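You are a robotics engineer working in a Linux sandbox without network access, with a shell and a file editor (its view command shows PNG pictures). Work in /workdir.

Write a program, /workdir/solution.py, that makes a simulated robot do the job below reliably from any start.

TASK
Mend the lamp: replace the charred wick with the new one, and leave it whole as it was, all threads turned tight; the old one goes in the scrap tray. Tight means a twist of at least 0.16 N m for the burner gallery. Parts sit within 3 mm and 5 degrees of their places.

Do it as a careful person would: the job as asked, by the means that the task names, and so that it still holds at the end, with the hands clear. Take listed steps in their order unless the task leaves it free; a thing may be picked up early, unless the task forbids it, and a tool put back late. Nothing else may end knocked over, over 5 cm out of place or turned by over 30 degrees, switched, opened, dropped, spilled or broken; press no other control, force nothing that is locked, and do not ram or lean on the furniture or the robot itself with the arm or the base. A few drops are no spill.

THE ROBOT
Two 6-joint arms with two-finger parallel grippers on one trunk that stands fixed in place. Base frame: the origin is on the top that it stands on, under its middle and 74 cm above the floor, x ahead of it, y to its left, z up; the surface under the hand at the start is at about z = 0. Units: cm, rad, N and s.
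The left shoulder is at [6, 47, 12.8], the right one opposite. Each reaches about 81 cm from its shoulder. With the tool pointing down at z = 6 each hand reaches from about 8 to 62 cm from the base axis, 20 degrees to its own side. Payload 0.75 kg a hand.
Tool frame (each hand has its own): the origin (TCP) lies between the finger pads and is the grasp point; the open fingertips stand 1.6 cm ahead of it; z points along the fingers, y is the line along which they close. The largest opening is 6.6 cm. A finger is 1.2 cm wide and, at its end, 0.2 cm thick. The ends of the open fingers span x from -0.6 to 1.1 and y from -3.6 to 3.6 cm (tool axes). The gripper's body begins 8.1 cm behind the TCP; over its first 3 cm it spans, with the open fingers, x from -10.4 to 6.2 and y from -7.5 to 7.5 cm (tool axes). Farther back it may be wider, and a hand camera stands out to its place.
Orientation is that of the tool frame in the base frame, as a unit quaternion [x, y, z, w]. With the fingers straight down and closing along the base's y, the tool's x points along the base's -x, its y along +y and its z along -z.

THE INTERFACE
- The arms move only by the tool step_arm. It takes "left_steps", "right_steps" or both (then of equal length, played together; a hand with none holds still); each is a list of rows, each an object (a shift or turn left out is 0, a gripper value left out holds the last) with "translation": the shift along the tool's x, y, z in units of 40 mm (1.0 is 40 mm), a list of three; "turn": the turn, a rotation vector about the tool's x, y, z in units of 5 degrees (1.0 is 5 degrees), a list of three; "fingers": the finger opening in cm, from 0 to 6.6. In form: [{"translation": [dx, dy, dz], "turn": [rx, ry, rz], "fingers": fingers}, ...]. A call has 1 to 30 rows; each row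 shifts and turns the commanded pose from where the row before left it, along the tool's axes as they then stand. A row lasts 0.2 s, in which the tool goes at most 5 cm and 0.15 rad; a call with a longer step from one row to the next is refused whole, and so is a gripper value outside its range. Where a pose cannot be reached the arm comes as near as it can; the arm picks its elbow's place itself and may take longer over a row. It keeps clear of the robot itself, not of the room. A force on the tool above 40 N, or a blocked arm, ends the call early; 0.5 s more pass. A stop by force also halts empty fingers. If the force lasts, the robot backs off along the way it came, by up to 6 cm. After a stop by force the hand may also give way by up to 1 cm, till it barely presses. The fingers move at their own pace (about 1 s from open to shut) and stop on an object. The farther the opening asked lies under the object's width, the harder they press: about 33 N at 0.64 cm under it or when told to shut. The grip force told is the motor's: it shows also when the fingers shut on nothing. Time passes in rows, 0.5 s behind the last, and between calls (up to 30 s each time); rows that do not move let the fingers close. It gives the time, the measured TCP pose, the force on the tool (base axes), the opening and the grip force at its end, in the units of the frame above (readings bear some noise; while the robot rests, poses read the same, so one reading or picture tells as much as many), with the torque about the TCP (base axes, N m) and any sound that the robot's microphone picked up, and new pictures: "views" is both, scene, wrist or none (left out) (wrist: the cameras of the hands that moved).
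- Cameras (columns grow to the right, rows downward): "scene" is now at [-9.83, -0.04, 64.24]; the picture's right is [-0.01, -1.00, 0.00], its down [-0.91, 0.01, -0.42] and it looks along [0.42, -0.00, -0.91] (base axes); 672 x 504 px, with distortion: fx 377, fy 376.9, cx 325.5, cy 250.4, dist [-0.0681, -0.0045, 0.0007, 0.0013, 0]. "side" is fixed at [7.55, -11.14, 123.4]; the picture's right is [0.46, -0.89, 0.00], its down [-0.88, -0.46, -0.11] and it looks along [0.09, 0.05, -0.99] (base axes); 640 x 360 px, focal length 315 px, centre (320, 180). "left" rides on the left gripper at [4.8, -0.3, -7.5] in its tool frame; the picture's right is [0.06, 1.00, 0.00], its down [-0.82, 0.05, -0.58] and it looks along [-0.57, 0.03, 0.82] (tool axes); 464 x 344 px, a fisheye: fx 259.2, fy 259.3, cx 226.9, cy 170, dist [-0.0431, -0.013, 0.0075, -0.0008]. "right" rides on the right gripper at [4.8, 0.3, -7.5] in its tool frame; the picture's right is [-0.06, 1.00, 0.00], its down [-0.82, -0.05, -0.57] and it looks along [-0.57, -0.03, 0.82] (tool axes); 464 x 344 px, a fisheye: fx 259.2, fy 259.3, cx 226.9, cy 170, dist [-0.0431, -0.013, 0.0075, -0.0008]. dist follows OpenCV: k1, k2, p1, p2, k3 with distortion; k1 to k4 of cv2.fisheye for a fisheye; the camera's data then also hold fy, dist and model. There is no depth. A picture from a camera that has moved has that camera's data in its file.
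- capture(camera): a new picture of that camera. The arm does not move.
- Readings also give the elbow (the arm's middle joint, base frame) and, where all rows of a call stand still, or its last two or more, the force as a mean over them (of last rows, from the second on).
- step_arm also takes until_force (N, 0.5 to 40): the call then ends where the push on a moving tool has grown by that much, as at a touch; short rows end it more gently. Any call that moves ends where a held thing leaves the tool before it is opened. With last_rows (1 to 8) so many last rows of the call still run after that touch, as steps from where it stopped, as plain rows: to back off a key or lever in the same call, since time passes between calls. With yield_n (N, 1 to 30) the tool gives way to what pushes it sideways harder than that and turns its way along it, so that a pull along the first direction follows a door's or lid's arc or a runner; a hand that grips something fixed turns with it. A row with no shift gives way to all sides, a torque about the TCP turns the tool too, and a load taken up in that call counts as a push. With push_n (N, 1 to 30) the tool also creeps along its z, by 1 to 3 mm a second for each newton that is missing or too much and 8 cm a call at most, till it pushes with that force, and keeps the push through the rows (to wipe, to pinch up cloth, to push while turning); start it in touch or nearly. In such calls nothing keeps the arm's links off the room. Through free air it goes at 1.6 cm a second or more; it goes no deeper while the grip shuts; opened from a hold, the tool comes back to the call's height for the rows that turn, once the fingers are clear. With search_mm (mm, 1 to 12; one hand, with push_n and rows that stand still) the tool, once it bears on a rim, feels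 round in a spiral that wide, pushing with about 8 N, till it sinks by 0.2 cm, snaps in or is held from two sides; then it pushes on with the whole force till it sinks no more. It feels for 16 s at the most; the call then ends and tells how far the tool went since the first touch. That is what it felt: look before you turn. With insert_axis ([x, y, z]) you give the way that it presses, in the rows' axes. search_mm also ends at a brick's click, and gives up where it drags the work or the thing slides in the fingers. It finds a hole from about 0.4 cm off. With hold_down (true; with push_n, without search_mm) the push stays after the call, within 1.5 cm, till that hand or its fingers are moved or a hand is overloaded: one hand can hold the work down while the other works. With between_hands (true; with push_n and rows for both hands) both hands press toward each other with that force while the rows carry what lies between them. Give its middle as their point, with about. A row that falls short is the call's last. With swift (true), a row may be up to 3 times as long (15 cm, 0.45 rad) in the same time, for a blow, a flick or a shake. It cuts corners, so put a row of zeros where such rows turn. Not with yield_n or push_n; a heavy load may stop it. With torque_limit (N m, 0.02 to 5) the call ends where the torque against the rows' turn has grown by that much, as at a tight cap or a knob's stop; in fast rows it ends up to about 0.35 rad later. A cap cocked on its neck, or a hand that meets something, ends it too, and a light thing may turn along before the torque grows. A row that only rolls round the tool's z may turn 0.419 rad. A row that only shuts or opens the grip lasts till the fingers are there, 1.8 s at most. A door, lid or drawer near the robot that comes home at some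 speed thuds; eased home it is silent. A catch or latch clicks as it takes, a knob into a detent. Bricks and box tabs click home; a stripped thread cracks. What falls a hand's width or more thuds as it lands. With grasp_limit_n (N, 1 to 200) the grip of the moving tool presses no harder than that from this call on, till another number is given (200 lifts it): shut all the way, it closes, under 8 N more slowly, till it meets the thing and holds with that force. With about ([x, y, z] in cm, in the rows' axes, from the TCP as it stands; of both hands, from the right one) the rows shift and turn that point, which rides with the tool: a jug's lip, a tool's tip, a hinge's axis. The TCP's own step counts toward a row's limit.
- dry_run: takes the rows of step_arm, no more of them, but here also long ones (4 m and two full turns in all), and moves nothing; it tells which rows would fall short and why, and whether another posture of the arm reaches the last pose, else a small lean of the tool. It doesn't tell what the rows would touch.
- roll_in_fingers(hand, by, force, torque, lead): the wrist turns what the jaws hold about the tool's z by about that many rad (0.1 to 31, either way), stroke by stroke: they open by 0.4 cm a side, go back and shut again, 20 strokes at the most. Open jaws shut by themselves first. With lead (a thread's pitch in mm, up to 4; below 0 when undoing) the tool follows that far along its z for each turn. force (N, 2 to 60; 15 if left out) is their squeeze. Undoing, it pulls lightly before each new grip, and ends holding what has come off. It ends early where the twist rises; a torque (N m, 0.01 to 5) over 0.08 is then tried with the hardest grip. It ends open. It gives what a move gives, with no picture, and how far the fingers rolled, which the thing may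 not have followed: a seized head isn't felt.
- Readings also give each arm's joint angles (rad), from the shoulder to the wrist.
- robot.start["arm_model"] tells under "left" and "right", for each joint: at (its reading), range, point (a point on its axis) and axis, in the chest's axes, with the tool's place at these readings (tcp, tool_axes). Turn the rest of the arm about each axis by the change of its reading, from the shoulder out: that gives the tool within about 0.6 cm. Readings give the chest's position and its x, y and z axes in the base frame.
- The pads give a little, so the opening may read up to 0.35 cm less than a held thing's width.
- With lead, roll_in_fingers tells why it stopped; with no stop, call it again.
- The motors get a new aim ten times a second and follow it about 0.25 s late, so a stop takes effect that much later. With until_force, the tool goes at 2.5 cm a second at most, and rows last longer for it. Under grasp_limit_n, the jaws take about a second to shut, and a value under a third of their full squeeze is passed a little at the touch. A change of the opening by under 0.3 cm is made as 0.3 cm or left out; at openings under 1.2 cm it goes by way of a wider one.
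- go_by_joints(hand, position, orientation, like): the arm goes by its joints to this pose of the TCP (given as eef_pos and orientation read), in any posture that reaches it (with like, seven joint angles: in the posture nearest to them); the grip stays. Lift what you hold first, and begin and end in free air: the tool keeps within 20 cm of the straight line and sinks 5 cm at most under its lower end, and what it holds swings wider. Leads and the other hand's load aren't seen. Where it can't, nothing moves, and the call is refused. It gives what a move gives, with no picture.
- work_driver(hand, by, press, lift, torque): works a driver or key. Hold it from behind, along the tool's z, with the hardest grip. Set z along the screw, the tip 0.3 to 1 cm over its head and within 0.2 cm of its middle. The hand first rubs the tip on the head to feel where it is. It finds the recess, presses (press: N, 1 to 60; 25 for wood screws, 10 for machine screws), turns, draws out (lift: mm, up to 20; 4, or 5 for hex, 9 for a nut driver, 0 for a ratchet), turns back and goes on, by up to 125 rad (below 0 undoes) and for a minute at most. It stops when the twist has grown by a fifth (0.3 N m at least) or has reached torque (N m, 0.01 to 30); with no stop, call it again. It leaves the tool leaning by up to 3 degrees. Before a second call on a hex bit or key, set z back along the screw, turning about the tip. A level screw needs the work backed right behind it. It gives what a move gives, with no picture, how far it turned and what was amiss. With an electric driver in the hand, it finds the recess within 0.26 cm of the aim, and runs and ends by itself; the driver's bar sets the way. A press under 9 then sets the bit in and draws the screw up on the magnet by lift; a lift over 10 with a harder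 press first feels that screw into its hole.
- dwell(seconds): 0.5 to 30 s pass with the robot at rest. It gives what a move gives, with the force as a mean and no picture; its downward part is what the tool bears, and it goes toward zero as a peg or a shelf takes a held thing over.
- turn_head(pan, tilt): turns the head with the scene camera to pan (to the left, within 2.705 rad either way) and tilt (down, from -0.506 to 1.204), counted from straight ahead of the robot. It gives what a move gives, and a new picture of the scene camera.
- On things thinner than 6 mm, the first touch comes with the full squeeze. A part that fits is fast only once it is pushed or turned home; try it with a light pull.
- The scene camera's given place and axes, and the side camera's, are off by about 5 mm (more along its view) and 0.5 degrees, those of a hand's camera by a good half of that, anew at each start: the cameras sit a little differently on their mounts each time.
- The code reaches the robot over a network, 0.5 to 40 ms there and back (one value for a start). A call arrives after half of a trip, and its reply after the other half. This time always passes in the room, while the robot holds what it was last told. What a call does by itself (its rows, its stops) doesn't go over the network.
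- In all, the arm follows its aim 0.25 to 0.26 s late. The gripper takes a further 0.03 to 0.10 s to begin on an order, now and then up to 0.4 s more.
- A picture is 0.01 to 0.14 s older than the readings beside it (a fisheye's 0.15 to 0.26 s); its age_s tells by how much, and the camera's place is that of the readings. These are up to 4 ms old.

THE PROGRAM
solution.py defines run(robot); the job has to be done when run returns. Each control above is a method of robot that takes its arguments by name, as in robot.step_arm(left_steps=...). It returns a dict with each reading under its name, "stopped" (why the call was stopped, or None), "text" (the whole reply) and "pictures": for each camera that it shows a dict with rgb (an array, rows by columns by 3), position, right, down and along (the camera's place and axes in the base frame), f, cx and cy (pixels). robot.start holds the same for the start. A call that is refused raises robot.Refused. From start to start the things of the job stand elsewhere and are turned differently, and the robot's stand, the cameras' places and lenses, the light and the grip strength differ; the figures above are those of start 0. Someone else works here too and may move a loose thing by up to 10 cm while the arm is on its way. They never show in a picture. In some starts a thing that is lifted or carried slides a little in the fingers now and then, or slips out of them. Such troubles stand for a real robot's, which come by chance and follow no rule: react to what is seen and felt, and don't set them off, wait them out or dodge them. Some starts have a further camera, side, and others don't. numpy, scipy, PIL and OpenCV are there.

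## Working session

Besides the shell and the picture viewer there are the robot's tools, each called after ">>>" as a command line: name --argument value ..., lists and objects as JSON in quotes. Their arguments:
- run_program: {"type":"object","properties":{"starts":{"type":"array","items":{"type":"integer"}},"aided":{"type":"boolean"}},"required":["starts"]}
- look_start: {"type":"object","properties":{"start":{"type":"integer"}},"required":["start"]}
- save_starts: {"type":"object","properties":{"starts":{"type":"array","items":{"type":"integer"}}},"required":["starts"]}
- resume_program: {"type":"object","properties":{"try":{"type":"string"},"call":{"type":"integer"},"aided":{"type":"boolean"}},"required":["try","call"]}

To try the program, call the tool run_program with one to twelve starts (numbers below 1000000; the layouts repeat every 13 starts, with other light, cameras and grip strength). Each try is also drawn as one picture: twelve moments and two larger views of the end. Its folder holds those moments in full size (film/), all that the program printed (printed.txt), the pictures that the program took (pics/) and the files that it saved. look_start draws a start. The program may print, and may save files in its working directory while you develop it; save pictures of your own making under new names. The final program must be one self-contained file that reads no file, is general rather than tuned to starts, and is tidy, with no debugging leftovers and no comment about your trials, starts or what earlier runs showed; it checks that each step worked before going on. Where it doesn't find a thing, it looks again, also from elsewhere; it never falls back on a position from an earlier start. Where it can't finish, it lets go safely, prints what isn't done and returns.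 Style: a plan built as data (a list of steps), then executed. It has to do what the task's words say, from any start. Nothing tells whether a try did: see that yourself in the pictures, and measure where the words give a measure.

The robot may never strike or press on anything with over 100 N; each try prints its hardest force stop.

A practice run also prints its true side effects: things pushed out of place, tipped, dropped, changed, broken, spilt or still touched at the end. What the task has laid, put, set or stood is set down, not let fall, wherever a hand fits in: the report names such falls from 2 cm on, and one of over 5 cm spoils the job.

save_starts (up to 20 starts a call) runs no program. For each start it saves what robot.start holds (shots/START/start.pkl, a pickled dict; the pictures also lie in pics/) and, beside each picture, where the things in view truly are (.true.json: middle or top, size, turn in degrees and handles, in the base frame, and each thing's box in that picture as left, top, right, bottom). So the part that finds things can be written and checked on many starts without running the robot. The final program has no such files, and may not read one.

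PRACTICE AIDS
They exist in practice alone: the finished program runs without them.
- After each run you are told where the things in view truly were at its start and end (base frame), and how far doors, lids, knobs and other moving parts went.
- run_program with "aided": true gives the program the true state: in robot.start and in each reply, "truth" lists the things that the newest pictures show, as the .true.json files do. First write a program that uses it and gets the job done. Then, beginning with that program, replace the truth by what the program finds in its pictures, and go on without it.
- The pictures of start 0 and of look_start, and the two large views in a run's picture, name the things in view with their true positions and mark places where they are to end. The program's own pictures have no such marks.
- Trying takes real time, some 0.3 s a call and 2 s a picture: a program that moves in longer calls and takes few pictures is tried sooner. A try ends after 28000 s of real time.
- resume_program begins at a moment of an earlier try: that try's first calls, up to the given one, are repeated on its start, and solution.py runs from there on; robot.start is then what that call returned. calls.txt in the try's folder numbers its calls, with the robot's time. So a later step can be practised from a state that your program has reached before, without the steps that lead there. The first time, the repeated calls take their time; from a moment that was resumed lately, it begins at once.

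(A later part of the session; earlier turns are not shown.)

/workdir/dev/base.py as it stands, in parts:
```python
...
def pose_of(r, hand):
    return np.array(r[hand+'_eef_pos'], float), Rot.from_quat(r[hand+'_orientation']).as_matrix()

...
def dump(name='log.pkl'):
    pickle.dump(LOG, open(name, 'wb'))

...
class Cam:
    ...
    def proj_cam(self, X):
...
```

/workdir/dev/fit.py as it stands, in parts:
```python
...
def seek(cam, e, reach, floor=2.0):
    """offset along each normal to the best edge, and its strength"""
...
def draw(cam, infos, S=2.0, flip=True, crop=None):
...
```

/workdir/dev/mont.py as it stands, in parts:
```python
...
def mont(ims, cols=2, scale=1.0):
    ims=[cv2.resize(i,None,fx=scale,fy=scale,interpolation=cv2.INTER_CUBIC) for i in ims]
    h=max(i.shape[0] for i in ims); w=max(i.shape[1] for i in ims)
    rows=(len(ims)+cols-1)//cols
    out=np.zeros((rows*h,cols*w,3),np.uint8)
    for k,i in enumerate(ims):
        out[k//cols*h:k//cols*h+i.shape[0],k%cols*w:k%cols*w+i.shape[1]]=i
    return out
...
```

```bash
cd /workdir; sed -n 10,84p runs/004_start0/printed.txt | cut -c1-125 | sed 's/None//; s/  */ /g'; python3 - <<'EOF'
import sys; sys.path.insert(0,'dev')
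from fit import *; from mont import *
L=pickle.load(open('runs/004_start0/log.pkl','rb'))
ims=[r['pictures']['right']['rgb'][...,::-1] for t,r in L if t=='finger_right']
cv2.imwrite('view/a.png',mont(ims,3,1.25))
ims=[r['pictures']['left']['rgb'][::-1,::-1,::-1] for t,r in L if t=='lamp_left']
cv2.imwrite('view/b.png',mont(ims[:12],4,.9))
for t,r in L:
    h=t.split('_')[1]; cam=Cam(r['pictures'][h]); p,R=pose_of(r,h)
    print(t,R.T@(cam.p-p),end='; ')
EOF
```

```text
 t=17.5 p=[ 24.11 -20.21 28.3 ] dp=[ 0.11 -0.21 -0.7 ] dR=[-0.76 0.43 -0.69] F=[0.0, -1.1, -4.9] w=6.6 g=0.0
lamp_right t=19.7 p=[17.74 -5.18 27.75] dp=[-0.06 0.02 -0.25] dR=[-0.57 -0.5 0.09] F=[-2.5, -12.8, -7.9] w=6.6 g=0.1
lamp_right t=20.8 p=[17.84 -2.39 27.36] dp=[ 0.04 -0.19 -0.14] dR=[-0.57 -0.49 -0.07] F=[-2.3, -13.5, -8.9] w=6.6 g=0.0
lamp_right t=22.8 p=[17.85 -2.27 27.36] dp=[ 0.05 -0.07 -0.14] dR=[-0.47 -0.33 -0.07] F=[0.0, -0.1, 0.1] w=6.6 g=0.1
lamp_right t=24.7 p=[17.87 -2.26 27.41] dp=[ 0.07 -0.06 -0.09] dR=[-0.66 -0.39 0.16] F=[-3.0, -9.3, -5.0] w=6.6 g=0.3
lamp_right t=26.7 p=[17.87 -2.09 27.38] dp=[ 0.07 0.11 -0.12] dR=[-0.21 -0.36 -0.43] F=[0.5, 3.0, 2.7] w=6.6 g=0.0
lamp_right t=28.6 p=[17.87 -2.03 27.35] dp=[ 0.07 0.17 -0.15] dR=[-0.06 -0.38 -0.31] F=[2.2, 8.6, 5.7] w=6.6 g=0.0
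lamp_right t=30.6 p=[17.84 -2.14 27.29] dp=[ 0.04 0.06 -0.21] dR=[-0.5 -0.22 -0.42] F=[1.1, 3.8, 1.7] w=6.6 g=0.1
lamp_right t=32.5 p=[17.9 -2.27 27.26] dp=[ 0.1 -0.07 -0.24] dR=[-0.86 -0.39 -0.46] F=[-2.3, -7.2, -5.4] w=6.6 g=0.0
lamp_right t=35.7 p=[17.77 -8.91 27.76] dp=[-0.03 0.29 -0.24] dR=[-0.57 -0.51 0.5 ] F=[3.4, 11.5, 6.5] w=6.6 g=0.1
lamp_right t=37.2 p=[ 17.73 -14.03 21.64] dp=[-0.07 0.17 -0.36] dR=[-0.8 -0.32 0.28] F=[1.2, 8.9, 3.6] w=6.6 g=0.0
lamp_right t=38.8 p=[ 17.76 -16.9 14.85] dp=[-0.04 0.3 -0.15] dR=[-0.2 -0.49 0.08] F=[1.7, 8.6, 2.8] w=6.6 g=0.1
lamp_right t=40.2 p=[ 17.88 -17.74 9.24] dp=[0.08 0.46 0.24] dR=[ 0.25 -0.48 0.3 ] F=[0.5, 2.2, 3.2] w=6.6 g=0.1
lamp_right t=41.9 p=[ 17.78 -15.61 19.83] dp=[-0.02 -0.41 -0.17] dR=[-0.29 -0.19 -0.11] F=[-2.0, -7.8, -4.1] w=6.6 g=0.
 t=42.6 p=[ 17.82 -15.58 19.86] dp=[-0.08 -0.38 -0.14] dR=[-0.31 -0.35 -0.12] F=[-1.8, -8.4, -4.0] w=6.6 g=0.
 t=43.4 p=[ 17.84 -15.54 19.76] dp=[-0.16 -0.34 -0.24] dR=[-0.37 -0.25 -0.21] F=[-2.5, -7.5, -4.0] w=6.6 g=0.
 t=44.1 p=[ 17.9 -15.41 19.91] dp=[-0.2 -0.21 -0.09] dR=[-0.15 -0.37 -0.12] F=[-4.2, -7.6, -4.8] w=6.6 g=0.
 t=44.9 p=[ 17.92 -15.39 19.86] dp=[-0.28 -0.19 -0.14] dR=[-0.31 -0.35 -0.12] F=[-3.6, -6.5, -3.9] w=6.6 g=0.
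 t=45.6 p=[ 18. -15.33 19.91] dp=[-0.3 -0.13 -0.09] dR=[-0.15 -0.37 -0.12] F=[-4.2, -7.9, -4.3] w=6.6 g=0.
 t=46.4 p=[ 18.1 -15.36 19.91] dp=[-0.3 -0.16 -0.09] dR=[-0.24 -0.46 0.03] F=[-3.4, -6.9, -3.5] w=6.6 g=0.
 t=47.1 p=[ 18.2 -15.39 19.9 ] dp=[-0.3 -0.19 -0.1 ] dR=[-0.24 -0.46 0.03] F=[-3.4, -5.8, -3.1] w=6.6 g=0.
 t=47.8 p=[ 18.29 -15.36 19.85] dp=[-0.31 -0.16 -0.15] dR=[-0.31 -0.37 0.04] F=[-3.4, -6.6, -4.1] w=6.6 g=0.
 t=48.6 p=[ 18.3 -15.34 19.86] dp=[-0.2 -0.14 -0.14] dR=[-0.31 -0.37 0.04] F=[-2.6, -3.3, -2.3] w=6.6 g=0.
 t=49.3 p=[ 18.3 -15.33 19.87] dp=[-0.1 -0.13 -0.13] dR=[-0.31 -0.37 0.04] F=[0.0, -2.2, -0.6] w=6.6 g=0.0
 t=50.1 p=[ 18.3 -15.31 19.87] dp=[-0. -0.11 -0.13] dR=[-0.31 -0.35 -0.12] F=[1.6, 1.8, 0.7] w=6.6 g=0.1
 t=50.8 p=[ 18.3 -15.31 19.87] dp=[ 0.1 -0.11 -0.13] dR=[-0.31 -0.35 -0.12] F=[2.3, 2.8, 0.7] w=6.6 g=0.2
 t=51.5 p=[ 18.21 -15.28 19.87] dp=[ 0.11 -0.08 -0.13] dR=[-0.31 -0.35 -0.12] F=[3.6, 2.6, 1.6] w=6.6 g=0.1
 t=52.3 p=[ 18.14 -15.24 19.86] dp=[ 0.14 -0.04 -0.14] dR=[-0.31 -0.34 -0.28] F=[2.4, 1.4, -0.8] w=6.6 g=0.1
 t=53.0 p=[ 18.06 -15.24 19.89] dp=[ 0.16 -0.04 -0.11] dR=[-0.31 -0.34 -0.28] F=[2.9, 2.4, 0.1] w=6.6 g=0.1
 t=53.8 p=[ 17.98 -15.19 19.88] dp=[ 0.18 0.01 -0.12] dR=[-0.31 -0.34 -0.28] F=[2.5, 2.3, -0.9] w=6.6 g=0.0
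 t=54.5 p=[ 17.83 -15.11 19.9 ] dp=[ 0.13 0.09 -0.1 ] dR=[-0.31 -0.34 -0.28] F=[2.0, 3.7, 1.0] w=6.6 g=0.0
 t=55.3 p=[ 17.8 -15.1 19.89] dp=[ 0.2 0.1 -0.11] dR=[-0.31 -0.34 -0.28] F=[4.2, 5.9, 2.4] w=6.6 g=0.1
 t=56.0 p=[ 17.66 -15.06 19.82] dp=[ 0.16 0.14 -0.18] dR=[-0.15 -0.36 -0.28] F=[4.3, 7.2, 2.9] w=6.6 g=0.0
 t=56.8 p=[ 17.56 -15.05 19.83] dp=[ 0.16 0.15 -0.17] dR=[-0.15 -0.37 -0.12] F=[4.0, 8.6, 3.0] w=6.6 g=0.0
 t=57.5 p=[ 17.56 -15.06 19.82] dp=[ 0.16 0.04 -0.18] dR=[-0.15 -0.37 -0.12] F=[2.3, 3.3, 0.1] w=6.6 g=0.0
 t=58.2 p=[ 17.56 -15.06 19.82] dp=[ 0.16 -0.06 -0.18] dR=[-0.15 -0.37 -0.12] F=[1.9, 1.0, 0.1] w=6.6 g=0.1
 t=59.0 p=[ 17.56 -15.06 19.82] dp=[ 0.16 -0.16 -0.18] dR=[-0.24 -0.44 -0.13] F=[1.4, 1.6, -1.7] w=6.6 g=0.1
 t=59.7 p=[ 17.54 -15.06 19.82] dp=[ 0.14 -0.26 -0.18] dR=[-0.24 -0.44 -0.13] F=[0.7, -2.5, -1.8] w=6.6 g=0.1
 t=60.5 p=[ 17.47 -15.01 19.8 ] dp=[ 0.07 -0.31 -0.2 ] dR=[-0.24 -0.44 -0.13] F=[-2.2, -7.3, -4.0] w=6.6 g=0.
 t=61.2 p=[ 17.48 -14.99 19.75] dp=[ 0.08 -0.39 -0.25] dR=[-0.31 -0.35 -0.12] F=[-1.2, -8.0, -3.8] w=6.6 g=0.
 t=61.9 p=[ 17.48 -14.87 19.72] dp=[ 0.08 -0.37 -0.28] dR=[-0.37 -0.25 -0.21] F=[-0.4, -7.9, -5.2] w=6.6 g=0.
 t=62.7 p=[ 17.5 -14.81 19.73] dp=[ 0.1 -0.41 -0.27] dR=[-0.37 -0.25 -0.21] F=[-1.2, -8.8, -3.4] w=6.6 g=0.
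 t=63.4 p=[ 17.5 -14.8 19.74] dp=[ 0.1 -0.3 -0.26] dR=[-0.37 -0.25 -0.21] F=[-1.6, -7.5, -4.6] w=6.6 g=0.
 t=64.2 p=[ 17.47 -14.77 19.76] dp=[ 0.07 -0.17 -0.24] dR=[-0.31 -0.35 -0.12] F=[-0.6, -4.3, -3.2] w=6.6 g=0.
 t=64.9 p=[ 17.46 -14.76 19.76] dp=[ 0.06 -0.06 -0.24] dR=[-0.31 -0.35 -0.12] F=[0.3, -1.3, -1.6] w=6.6 g=0.1
 t=65.7 p=[ 17.45 -14.76 19.77] dp=[ 0.05 0.04 -0.23] dR=[-0.31 -0.35 -0.12] F=[2.7, 4.4, 0.5] w=6.6 g=0.1
 t=66.4 p=[ 17.42 -14.77 19.79] dp=[ 0.02 0.13 -0.21] dR=[-0.31 -0.35 -0.12] F=[3.0, 7.2, 1.5] w=6.6 g=0.1
 t=67.1 p=[ 17.41 -14.79 19.88] dp=[ 0.01 0.21 -0.12] dR=[-0.24 -0.44 -0.13] F=[2.9, 9.3, 2.6] w=6.6 g=0.0
 t=67.9 p=[ 17.35 -14.94 19.89] dp=[-0.05 0.16 -0.11] dR=[-0.24 -0.44 -0.13] F=[2.9, 8.5, 3.0] w=6.6 g=0.1
 t=68.6 p=[ 17.35 -14.96 19.89] dp=[-0.05 0.24 -0.11] dR=[-0.07 -0.46 -0.22] F=[2.0, 8.4, 2.7] w=6.6 g=0.1
 t=69.4 p=[ 17.34 -15.05 19.88] dp=[-0.06 0.25 -0.12] dR=[-0.24 -0.46 0.03] F=[1.8, 9.7, 2.5] w=6.6 g=0.0
 t=70.1 p=[ 17.25 -15.2 19.83] dp=[-0.15 0.2 -0.17] dR=[-0.24 -0.46 0.03] F=[2.6, 9.0, 2.9] w=6.6 g=0.2
 t=70.8 p=[ 17.23 -15.28 19.96] dp=[-0.17 0.22 -0.04] dR=[-0.08 -0.48 0.03] F=[1.6, 9.2, 2.0] w=6.6 g=0.0
 t=71.6 p=[ 17.22 -15.32 19.92] dp=[-0.18 0.28 -0.08] dR=[-0.24 -0.46 0.03] F=[2.4, 8.1, 4.0] w=6.6 g=0.0
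 t=72.3 p=[ 17.25 -15.35 19.92] dp=[-0.15 0.25 -0.18] dR=[-0.24 -0.46 0.03] F=[1.3, 7.4, 2.1] w=6.6 g=0.1
 t=73.1 p=[ 17.27 -15.42 19.91] dp=[-0.13 0.18 -0.29] dR=[-0.4 -0.43 0.03] F=[-0.7, 2.8, -2.2] w=6.6 g=0.0
 t=73.8 p=[ 17.26 -15.45 19.91] dp=[-0.14 0.15 -0.39] dR=[-0.47 -0.34 0.03] F=[0.2, 3.2, -1.2] w=6.6 g=0.0
 t=74.6 p=[ 17.24 -15.53 19.96] dp=[-0.16 0.07 -0.44] dR=[-0.63 -0.32 0.03] F=[-0.1, 5.3, -0.8] w=6.6 g=0.0
 t=75.3 p=[ 17.23 -15.57 19.97] dp=[-0.17 0.03 -0.53] dR=[-0.63 -0.32 0.03] F=[-1.5, 2.6, -2.3] w=6.6 g=0.1
 t=76.0 p=[ 17.22 -15.62 19.96] dp=[-0.18 -0.02 -0.64] dR=[-0.79 -0.3 0.03] F=[-0.6, 2.7, -3.2] w=6.6 g=0.1
 t=76.8 p=[ 17.23 -15.73 19.96] dp=[-0.17 -0.13 -0.74] dR=[-0.96 -0.27 -0.04] F=[-1.3, -0.8, -5.5] w=6.6 g=0.
 t=77.5 p=[ 17.27 -15.78 20.02] dp=[-0.13 -0.18 -0.78] dR=[-1.12 -0.25 -0.04] F=[-1.6, -0.2, -5.5] w=6.6 g=0.
 t=78.3 p=[ 17.31 -15.78 20.08] dp=[-0.09 -0.18 -0.62] dR=[-1.12 -0.25 -0.04] F=[-0.8, 1.0, -2.8] w=6.6 g=0.1
 t=79.0 p=[ 17.3 -15.76 20.15] dp=[-0.1 -0.16 -0.45] dR=[-0.95 -0.28 0.03] F=[0.1, 4.5, 0.0] w=6.6 g=0.0
 t=79.8 p=[ 17.34 -15.63 20.18] dp=[-0.06 -0.03 -0.32] dR=[-0.47 -0.33 -0.13] F=[1.6, 6.4, 1.0] w=6.6 g=0.1
 t=80.5 p=[ 17.35 -15.6 20.19] dp=[-0.05 -0. -0.21] dR=[-0.4 -0.42 -0.13] F=[1.3, 6.3, 1.8] w=6.6 g=0.1
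 t=81.2 p=[ 17.4 -15.52 20.19] dp=[ 0. 0.08 -0.11] dR=[-0.17 -0.53 -0.14] F=[0.7, 6.1, 3.4] w=6.6 g=0.0
 t=82.0 p=[ 17.41 -15.49 20.18] dp=[ 0.01 0.11 -0.02] dR=[-0.01 -0.55 -0.13] F=[1.0, 6.4, 2.6] w=6.6 g=0.1
 t=82.7 p=[ 17.42 -15.46 20.13] dp=[0.02 0.14 0.03] dR=[ 0.06 -0.64 -0.14] F=[1.5, 5.6, 3.8] w=6.6 g=0.0
 t=83.5 p=[ 17.43 -15.46 20.09] dp=[0.03 0.14 0.09] dR=[ 0.06 -0.64 -0.14] F=[-0.3, 4.3, 3.9] w=6.6 g=0.0
 t=84.2 p=[ 17.44 -15.48 19.92] dp=[0.04 0.12 0.02] dR=[ 0.06 -0.64 -0.14] F=[1.7, 5.3, 4.6] w=6.6 g=0.1
 t=84.9 p=[ 17.43 -15.49 19.91] dp=[0.03 0.11 0.11] dR=[ 0.06 -0.64 -0.14] F=[1.7, 5.1, 2.1] w=6.6 g=0.1
 t=85.7 p=[ 17.41 -15.53 19.84] dp=[0.01 0.07 0.14] dR=[-0.1 -0.62 -0.14] F=[1.6, 5.6, 3.3] w=6.6 g=0.1
 t=86.4 p=[ 17.43 -15.49 19.83] dp=[0.03 0.11 0.23] dR=[ 0.23 -0.67 -0.07] F=[0.9, 3.5, 3.7] w=6.6 g=0.0
 t=88.6 p=[ 23.63 -29.98 29.61] dp=[-0.37 0.02 -0.39] dR=[-0.14 0.57 0.05] F=[-2.9, -0.4, -5.7] w=6.6 g=0.
finger_right [ 4.76  0.28 -7.49]; finger_right [ 4.75  0.3  -7.52]; finger_right [ 4.75  0.3  -7.51]; finger_right [ 4.73  0.29 -7.51]; finger_right [ 4.73  0.31 -7.55]; finger_right [ 4.73  0.3  -7.52]; lamp_right [ 4.77  0.28 -7.53]; lamp_right [ 4.7   0.25 -7.5 ]; lamp_right [ 4.73  0.35 -7.47]; lamp_right [ 4.79  0.34 -7.49]; lamp_right [ 4.74  0.3  -7.51]; lamp_right [ 4.74  0.24 -7.49]; lamp_right [ 4.8   0.25 -7.51]; lamp_right [ 4.79  0.24 -7.47]; lamp_right [ 4.74  0.29 -7.49]; lamp_right [ 4.74  0.29 -7.49]; lamp_right [ 4.73  0.27 -7.47]; lamp_right [ 4.77  0.29 -7.49]; lamp_right [ 4.76  0.27 -7.46]; finger_left [ 4.68 -0.3  -7.56]; finger_left [ 4.69 -0.33 -7.54]; finger_left [ 4.7  -0.27 -7.51]; finger_left [ 4.7  -0.28 -7.5 ]; finger_left [ 4.69 -0.29 -7.5 ]; finger_left [ 4.72 -0.29 -7.5 ]; lamp_left [ 4.71 -0.28 -7.47]; lamp_left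 [ 4.69 -0.25 -7.49]; lamp_left [ 4.71 -0.26 -7.5 ]; lamp_left [ 4.75 -0.19 -7.48]; lamp_left [ 4.72 -0.24 -7.48]; lamp_left [ 4.71 -0.27 -7.48]; lamp_left [ 4.68 -0.3  -7.53]; lamp_left [ 4.71 -0.36 -7.53]; lamp_left [ 4.7  -0.26 -7.46]; lamp_left [ 4.71 -0.27 -7.49]; lamp_left [ 4.7  -0.27 -7.49]; lamp_left [ 4.72 -0.25 -7.46]; lamp_left [ 4.69 -0.27 -7.49]; 
```

View /workdir/view/a.png

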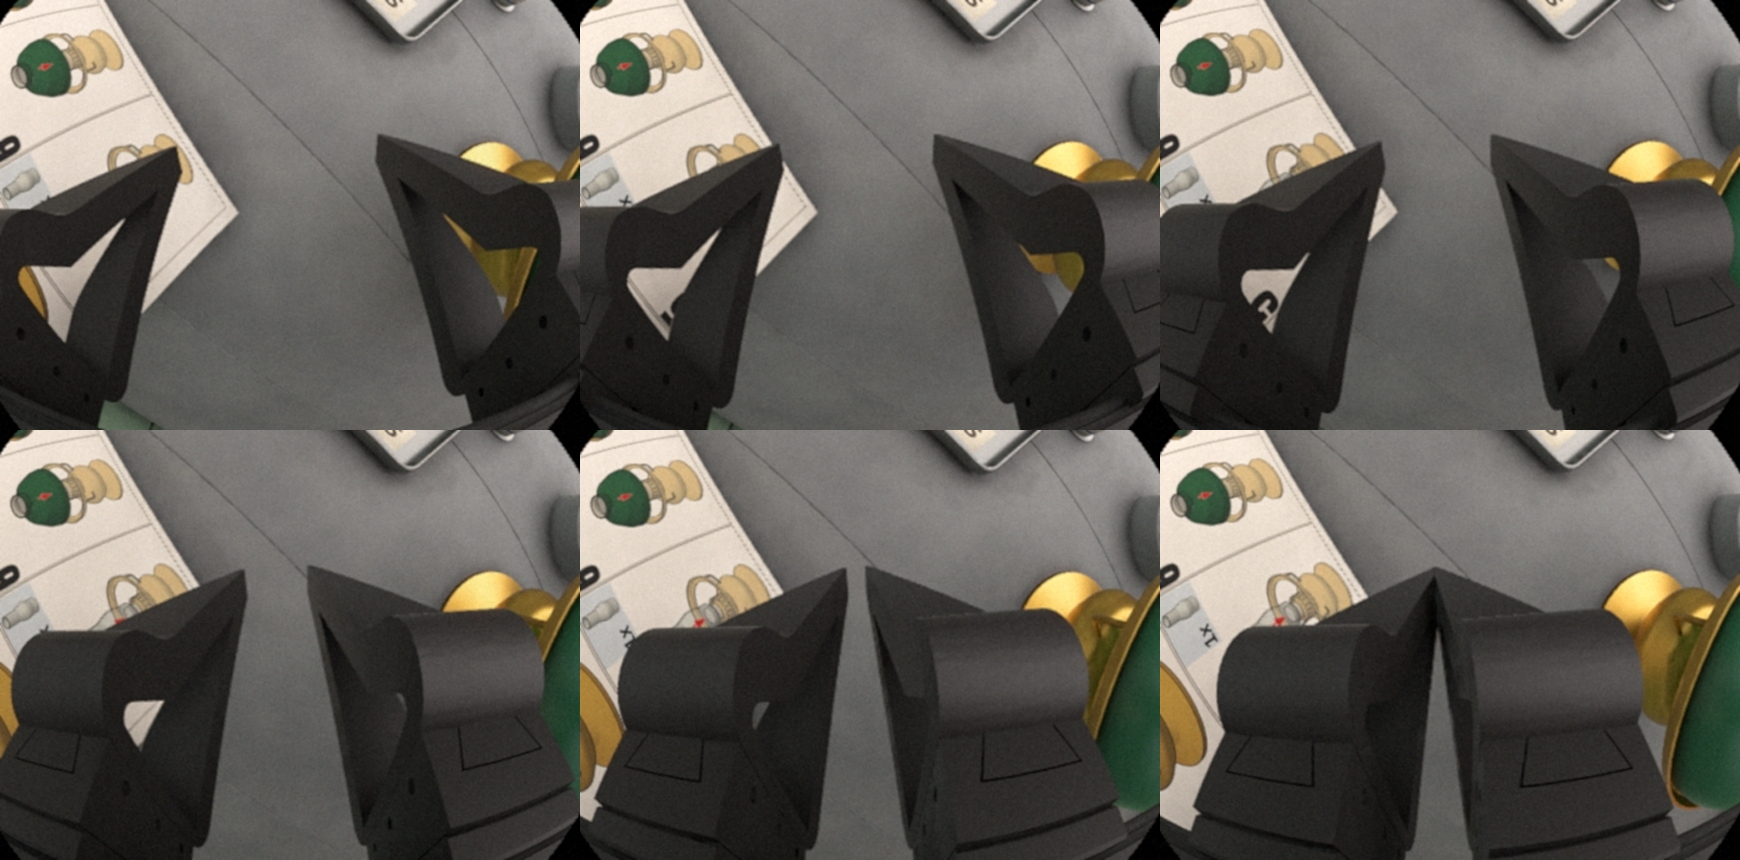

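View /workdir/view/b.png

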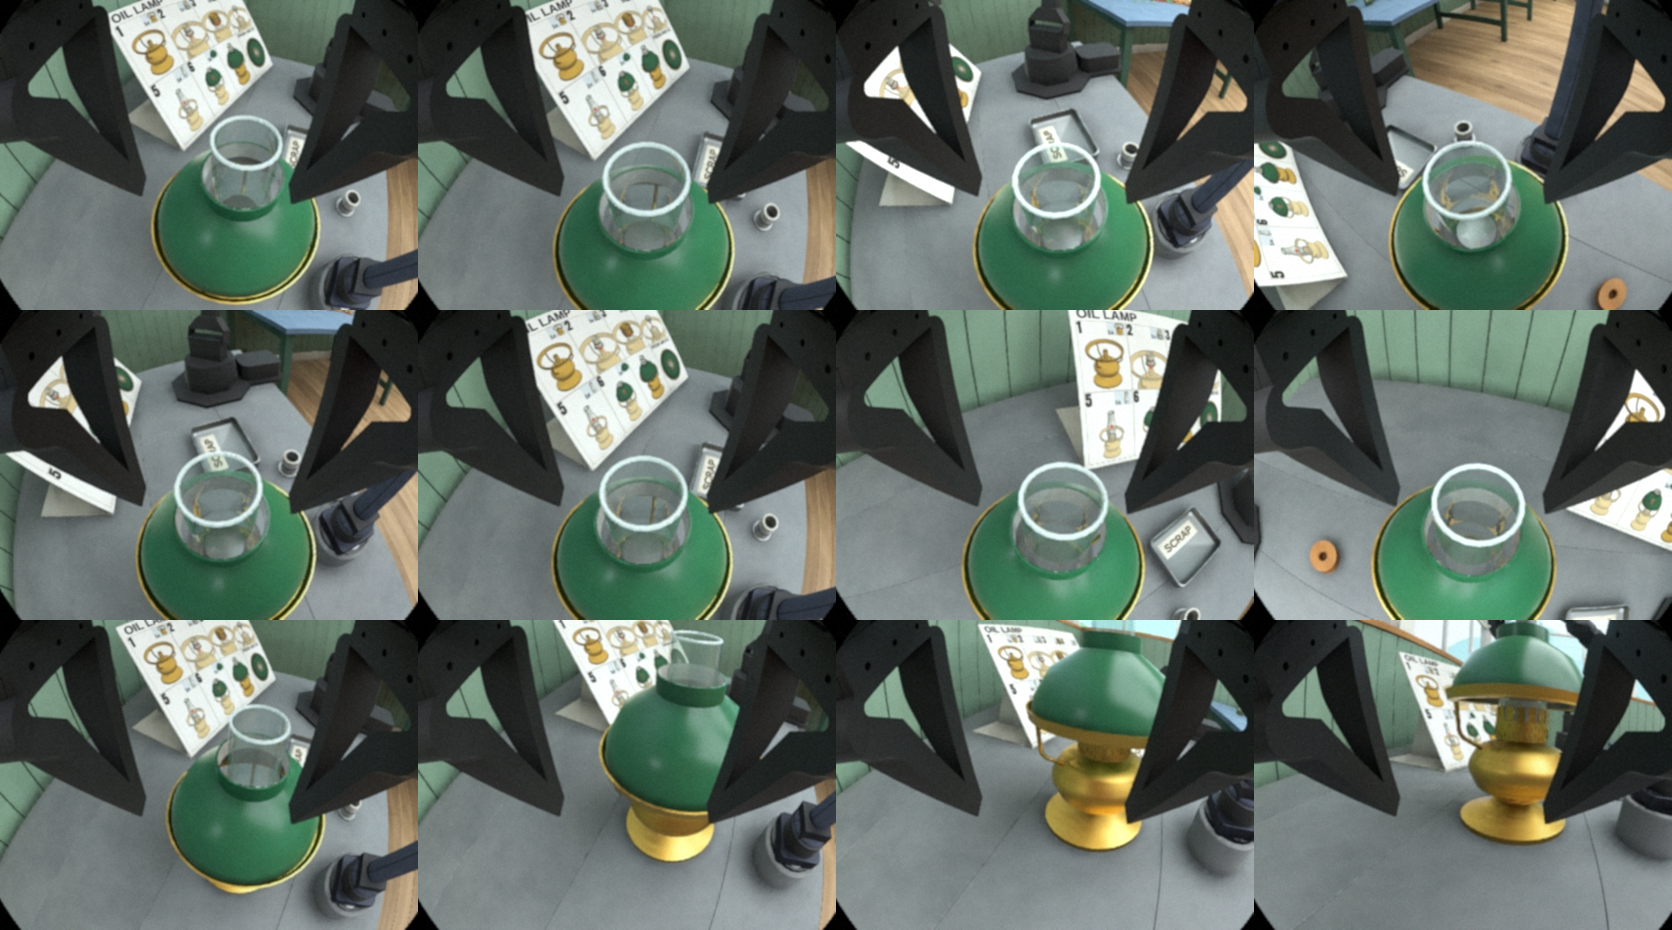

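```bash
cd /workdir; cat > dev/fingfit.py <<'EOF'
import sys; sys.path.insert(0,'dev')
from fit import *; from mont import *
from scipy.optimize import least_squares
def nominal(hand):
    s=1 if hand=='right' else -1
    return np.array([4.75,0.29*s,-7.5])
views=[]  # (key, cam, w, Rnom)
for s in range(13):
    st=pickle.load(open(f'shots/{s}/start.pkl','rb'))
    for h in ('left','right'):
        cam=Cam(st['pictures'][h]); p,R=pose_of(st,h); views.append([(s,h),cam,st[h+'_gripper_width'],R.T@cam.R])
L=pickle.load(open('runs/004_start0/log.pkl','rb'))
for t,r in L:
    if t.startswith('finger'):
        h=t.split('_')[1]; cam=Cam(r['pictures'][h]); p,R=pose_of(r,h)
        if r[h+'_gripper_width']>1: views.append([(0,h),cam,r[h+'_gripper_width'],R.T@cam.R])
Rn={h:Rot.from_matrix([v[3] for v in views if v[0][1]==h]).mean() for h in('left','right')}
for h in Rn: print(h,Rn[h].as_quat().round(5).tolist(), np.degrees([(Rn[h].inv()*Rot.from_matrix(v[3])).as_rotvec() for v in views if v[0][1]==h]).std(0))
keys=sorted({v[0] for v in views})
# +y finger, y measured from the pad plane:  E A B C
V0=np.array([[1.9,1.7,-2.2],[0.95,0.0,1.9],[0.0,0.0,1.9],[-1.2,0.1,-5.0]])
def samples(V,w):
    P=[];T=[];S=[]
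    for s in(1,-1):
        W=(V+[0,w/2,0])*[1,s,1]
        for k,(n,a,b) in enumerate([(16,.3,.95),(8,.2,.8),(24,.04,.9)]):
            u=np.linspace(a,b,n)[:,None]; P.append(W[k]+u*(W[k+1]-W[k])); T.append(np.tile(W[k+1]-W[k],(n,1))*s)
    return np.vstack(P),np.vstack(T)
def proj(v,x,V):
    R=Rn[v[0][1]].as_matrix()@Rot.from_rotvec(x[3:]).as_matrix(); p=nominal(v[0][1])+x[:3]
    P,T=samples(V,v[2]); uv=v[1].proj_cam((P-p)@R); t=v[1].proj_cam((P+.001*T-p)@R)-uv
    return uv,t[:,::-1]*[-1,1]/np.linalg.norm(t,axis=1)[:,None]
X={k:np.zeros(6) for k in keys}; V=V0.copy()
# coarse
for v in views[:26]:
    g=cv2.GaussianBlur(np.minimum(v[1].rgb.max(2),100).astype(np.float32),(0,0),1.5); best=(-1e9,)
    for d in np.stack(np.meshgrid(*[np.arange(-.8,.81,.16)]*3),-1).reshape(-1,3):
        uv,n=proj(v,np.r_[d,0,0,0],V); a=np.clip(np.round(uv+2*n).astype(int),0,[463,343]); b=np.clip(np.round(uv-2*n).astype(int),0,[463,343])
        sc=(g[a[:,1],a[:,0]]-g[b[:,1],b[:,0]]).mean()
        if sc>best[0]: best=(sc,d)
    X[v[0]][:3]=best[1]
for reach in (6,5,4,3,2,2):
    obs=[]
    for v in views:
        uv,n=proj(v,X[v[0]],V); off,g=seek(v[1],dict(uv=uv,n=n,w=np.full((len(uv),3),.577)),reach,6); obs.append((uv+off[:,None]*n,n,g>0))
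    def unpack(z): 
        return z[:12].reshape(4,3),dict(zip(keys,z[12:].reshape(-1,6)))
    def f(z):
        V,X=unpack(z); r=[]
        for v,(tg,n,ok) in zip(views,obs): r.append(((proj(v,X[v[0]],V)[0]-tg)*n).sum(1)*ok/0.4)
        r+= [X[k]/np.array([.3,.3,.3,.005,.005,.005])*.7 for k in keys]
        r.append([(V[0,2]+2.2)*50,(V[3,2]+5)*50]); r.append((V-V0).ravel()*.5)
        return np.concatenate(r)
    z=least_squares(f,np.r_[V.ravel(),np.concatenate([X[k] for k in keys])],loss='soft_l1',max_nfev=5).x
    V,X=unpack(z); print(reach,np.median(np.abs(f(z)))*.4,V.round(3).tolist())
for k in keys: print(k,X[k][:3],np.degrees(X[k][3:]))
A=np.array([X[k] for k in keys]); print(A.mean(0),A.std(0))
pickle.dump((V,X),open('dev/fing.pkl','wb'))
cv2.imwrite('view/a.png',mont([draw(v[1],[dict(uv=proj(v,X[v[0]],V)[0])],2,False) for v in [views[1],views[6],views[28],views[29]]],2))
EOF
time python3 dev/fingfit.py
```

```text
left [0.21949, 0.20687, -0.6533, -0.69442] [0.06 0.06 0.06]
right [0.20712, 0.21955, -0.69378, -0.65389] [0.07 0.08 0.06]
6 1.0610076468873453 [[1.9, 1.7, -2.2], [0.95, 0.0, 1.9], [0.0, 0.0, 1.9], [-1.2, 0.1, -5.0]]
5 1.048647605297442 [[1.9, 1.7, -2.2], [0.95, 0.0, 1.9], [0.0, 0.0, 1.9], [-1.2, 0.1, -5.0]]
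4 1.0144004721389301 [[1.9, 1.7, -2.2], [0.95, 0.0, 1.9], [0.0, 0.0, 1.9], [-1.2, 0.1, -5.0]]
3 0.9150587803919028 [[1.9, 1.7, -2.2], [0.95, 0.0, 1.9], [0.0, 0.0, 1.9], [-1.2, 0.1, -5.0]]
2 0.6274217569286066 [[1.9, 1.7, -2.2], [0.95, 0.0, 1.9], [0.0, 0.0, 1.9], [-1.2, 0.1, -5.0]]
2 0.6274217569286066 [[1.9, 1.7, -2.2], [0.95, 0.0, 1.9], [0.0, 0.0, 1.9], [-1.2, 0.1, -5.0]]
(0, 'left') [0.32 0.16 0.32] [0. 0. 0.]
(0, 'right') [ 0.    0.16 -0.16] [0. 0. 0.]
(1, 'left') [0.   0.   0.32] [0. 0. 0.]
(1, 'right') [0.16 0.32 0.48] [0. 0. 0.]
(2, 'left') [-0.16  0.16  0.16] [0. 0. 0.]
(2, 'right') [0.16 0.16 0.32] [0. 0. 0.]
(3, 'left') [0.32 0.16 0.  ] [0. 0. 0.]
(3, 'right') [0.16 0.   0.48] [0. 0. 0.]
(4, 'left') [0.   0.   0.32] [0. 0. 0.]
(4, 'right') [ 0.8   0.   -0.32] [0. 0. 0.]
(5, 'left') [ 0.16 -0.16  0.16] [0. 0. 0.]
(5, 'right') [0.16 0.32 0.  ] [0. 0. 0.]
(6, 'left') [0.   0.16 0.32] [0. 0. 0.]
(6, 'right') [ 0.16 -0.16  0.  ] [0. 0. 0.]
(7, 'left') [0.16 0.32 0.32] [0. 0. 0.]
(7, 'right') [ 0.48  0.16 -0.16] [0. 0. 0.]
(8, 'left') [-0.32  0.32  0.48] [0. 0. 0.]
(8, 'right') [ 0.   -0.32  0.16] [0. 0. 0.]
(9, 'left') [0.32 0.   0.32] [0. 0. 0.]
(9, 'right') [0.32 0.   0.32] [0. 0. 0.]
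(10, 'left') [-0.32 -0.16  0.64] [0. 0. 0.]
(10, 'right') [0.   0.16 0.48] [0. 0. 0.]
(11, 'left') [ 0.   -0.16  0.16] [0. 0. 0.]
(11, 'right') [ 0.48 -0.16  0.  ] [0. 0. 0.]
(12, 'left') [0.16 0.   0.16] [0. 0. 0.]
(12, 'right') [0.  0.  0.8] [0. 0. 0.]
[0.14 0.06 0.23 0.   0.   0.  ] [0.24 0.17 0.25 0.   0.   0.  ]
real	0m13.621s
user	0m14.991s
sys	0m0.259s
```

View /workdir/view/a.png

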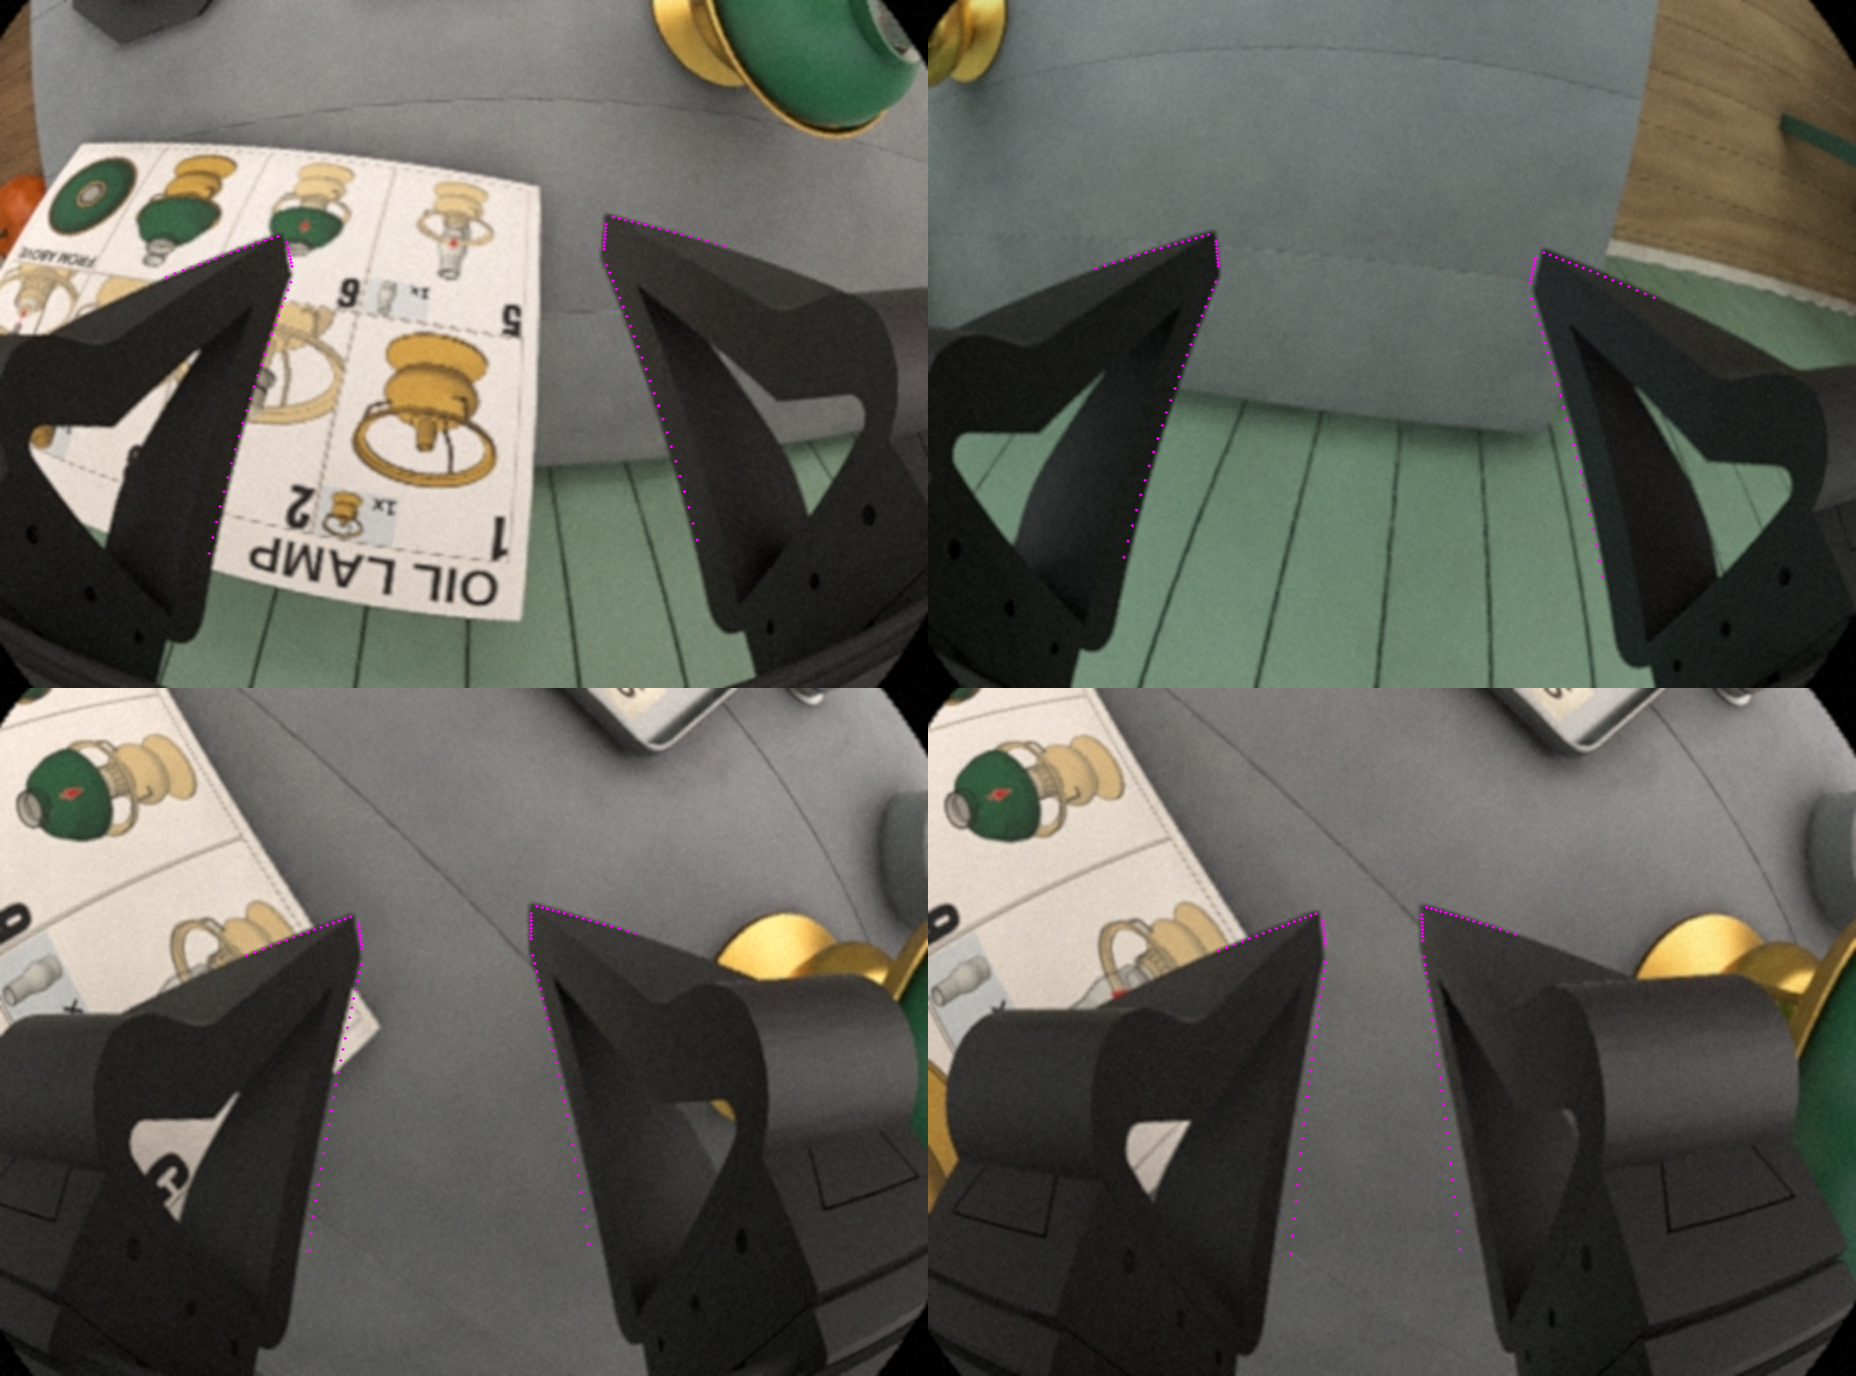

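```bash
cd /workdir; cat >> dev/fit.py <<'EOF'

def gn(f, z, n_rob, iters=3, c=2.0):
    """robust on the first n_rob residuals"""
    for _ in range(iters):
        r = f(z)
        J = np.stack([(f(z+1e-5*e)-r)*1e5 for e in np.eye(len(z))], 1)
        w = np.ones(len(r)); w[:n_rob] = 1/(1+(r[:n_rob]/c)**2)
        H = (J.T*w) @ J+1e-6*np.eye(len(z))
        z = z-np.linalg.solve(H, (J.T*w) @ r)
    gn.cov = np.linalg.inv(H)
    return z
EOF
sed -i "s/z=least_squares(f,\(.*\),loss='soft_l1',max_nfev=5).x/z=gn(f,\1,96*len(views),2,reach)/; s/for reach in (6,5,4,3,2,2)/for reach in (8,6,5,4,3,2,2)/; s/\[-1.2,0.1,-5.0\]/[-0.9,0.25,-5.0]/" dev/fingfit.py; time python3 dev/fingfit.py; python3 -c "
import cv2; im=cv2.imread('/workdir/view/a.png'); cv2.imwrite('/workdir/view/a.png',cv2.resize(im,None,fx=.7,fy=.7,interpolation=cv2.INTER_AREA))"
```

```text
left [0.21949, 0.20687, -0.6533, -0.69442] [0.06 0.06 0.06]
right [0.20712, 0.21955, -0.69378, -0.65389] [0.07 0.08 0.06]
8 0.10685100911474887 [[1.627, 2.244, -2.169], [0.914, 0.011, 1.921], [-0.101, 0.0, 1.897], [-2.276, 0.614, -5.046]]
6 0.08185717236192415 [[1.617, 1.937, -2.199], [0.887, 0.028, 1.721], [-0.109, -0.005, 1.634], [-2.573, 0.692, -5.001]]
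5 0.08092981066398507 [[1.607, 1.966, -2.2], [0.886, 0.027, 1.705], [-0.11, -0.005, 1.619], [-2.565, 0.691, -5.0]]
4 0.07905990841191629 [[1.604, 1.97, -2.2], [0.886, 0.028, 1.704], [-0.11, -0.005, 1.616], [-2.564, 0.691, -5.0]]
3 0.07722018833525342 [[1.605, 1.969, -2.2], [0.886, 0.028, 1.705], [-0.11, -0.005, 1.614], [-2.561, 0.69, -5.0]]
2 0.07708036807612086 [[1.604, 1.969, -2.2], [0.886, 0.028, 1.703], [-0.11, -0.005, 1.614], [-2.561, 0.69, -5.0]]
2 0.0765663736654976 [[1.604, 1.971, -2.2], [0.886, 0.028, 1.704], [-0.11, -0.005, 1.615], [-2.562, 0.69, -5.0]]
(0, 'left') [0.15 0.1  0.01] [0.02 0.44 0.23]
(0, 'right') [-0.11  0.22 -0.43] [ 0.1  -0.02 -0.01]
(1, 'left') [-0.14  0.02  0.2 ] [-0.14  0.13  0.33]
(1, 'right') [-0.05  0.33  0.31] [ 0.08  0.11 -0.27]
(2, 'left') [-0.28  0.12 -0.06] [ 0.02  0.36 -0.04]
(2, 'right') [0.04 0.13 0.15] [-0.23 -0.14 -0.08]
(3, 'left') [ 0.16  0.02 -0.11] [-0.1   0.4   0.14]
(3, 'right') [0.03 0.13 0.29] [ 0.02 -0.31 -0.02]
(4, 'left') [-0.05  0.01  0.03] [0.05 0.09 0.09]
(4, 'right') [ 0.64  0.17 -0.52] [ 0.   -0.58  0.14]
(5, 'left') [ 0.07 -0.18 -0.17] [-0.01  0.25  0.  ]
(5, 'right') [-0.02  0.45 -0.11] [-0.07 -0.3   0.37]
(6, 'left') [-0.11  0.11  0.04] [ 0.07  0.44 -0.06]
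(6, 'right') [-0.04 -0.11 -0.09] [-0.12 -0.02  0.34]
(7, 'left') [0.   0.25 0.12] [-0.19  0.14  0.15]
(7, 'right') [ 0.44  0.3  -0.45] [-0.17 -0.32  0.23]
(8, 'left') [-0.45  0.23  0.36] [-0.06  0.31  0.16]
(8, 'right') [-0.14 -0.24 -0.17] [ 0.01 -0.3   0.  ]
(9, 'left') [ 0.25 -0.13  0.01] [ 0.02  0.44 -0.07]
(9, 'right') [0.11 0.03 0.03] [ 0.26 -0.28  0.08]
(10, 'left') [-0.36 -0.17  0.32] [-0.12  0.33  0.13]
(10, 'right') [-0.22  0.21  0.09] [ 0.13 -0.23 -0.4 ]
(11, 'left') [-0.19 -0.13  0.05] [0.22 0.17 0.27]
(11, 'right') [ 0.41 -0.12 -0.4 ] [ 0.08 -0.33  0.03]
(12, 'left') [ 0.1  -0.05 -0.1 ] [-0.    0.25  0.12]
(12, 'right') [-0.12  0.02  0.59] [-0.22 -0.34  0.09]
[ 0.    0.07 -0.   -0.    0.    0.  ] [0.24 0.17 0.26 0.   0.01 0.  ]
real	0m18.680s
user	0m20.055s
sys	0m0.151s
```

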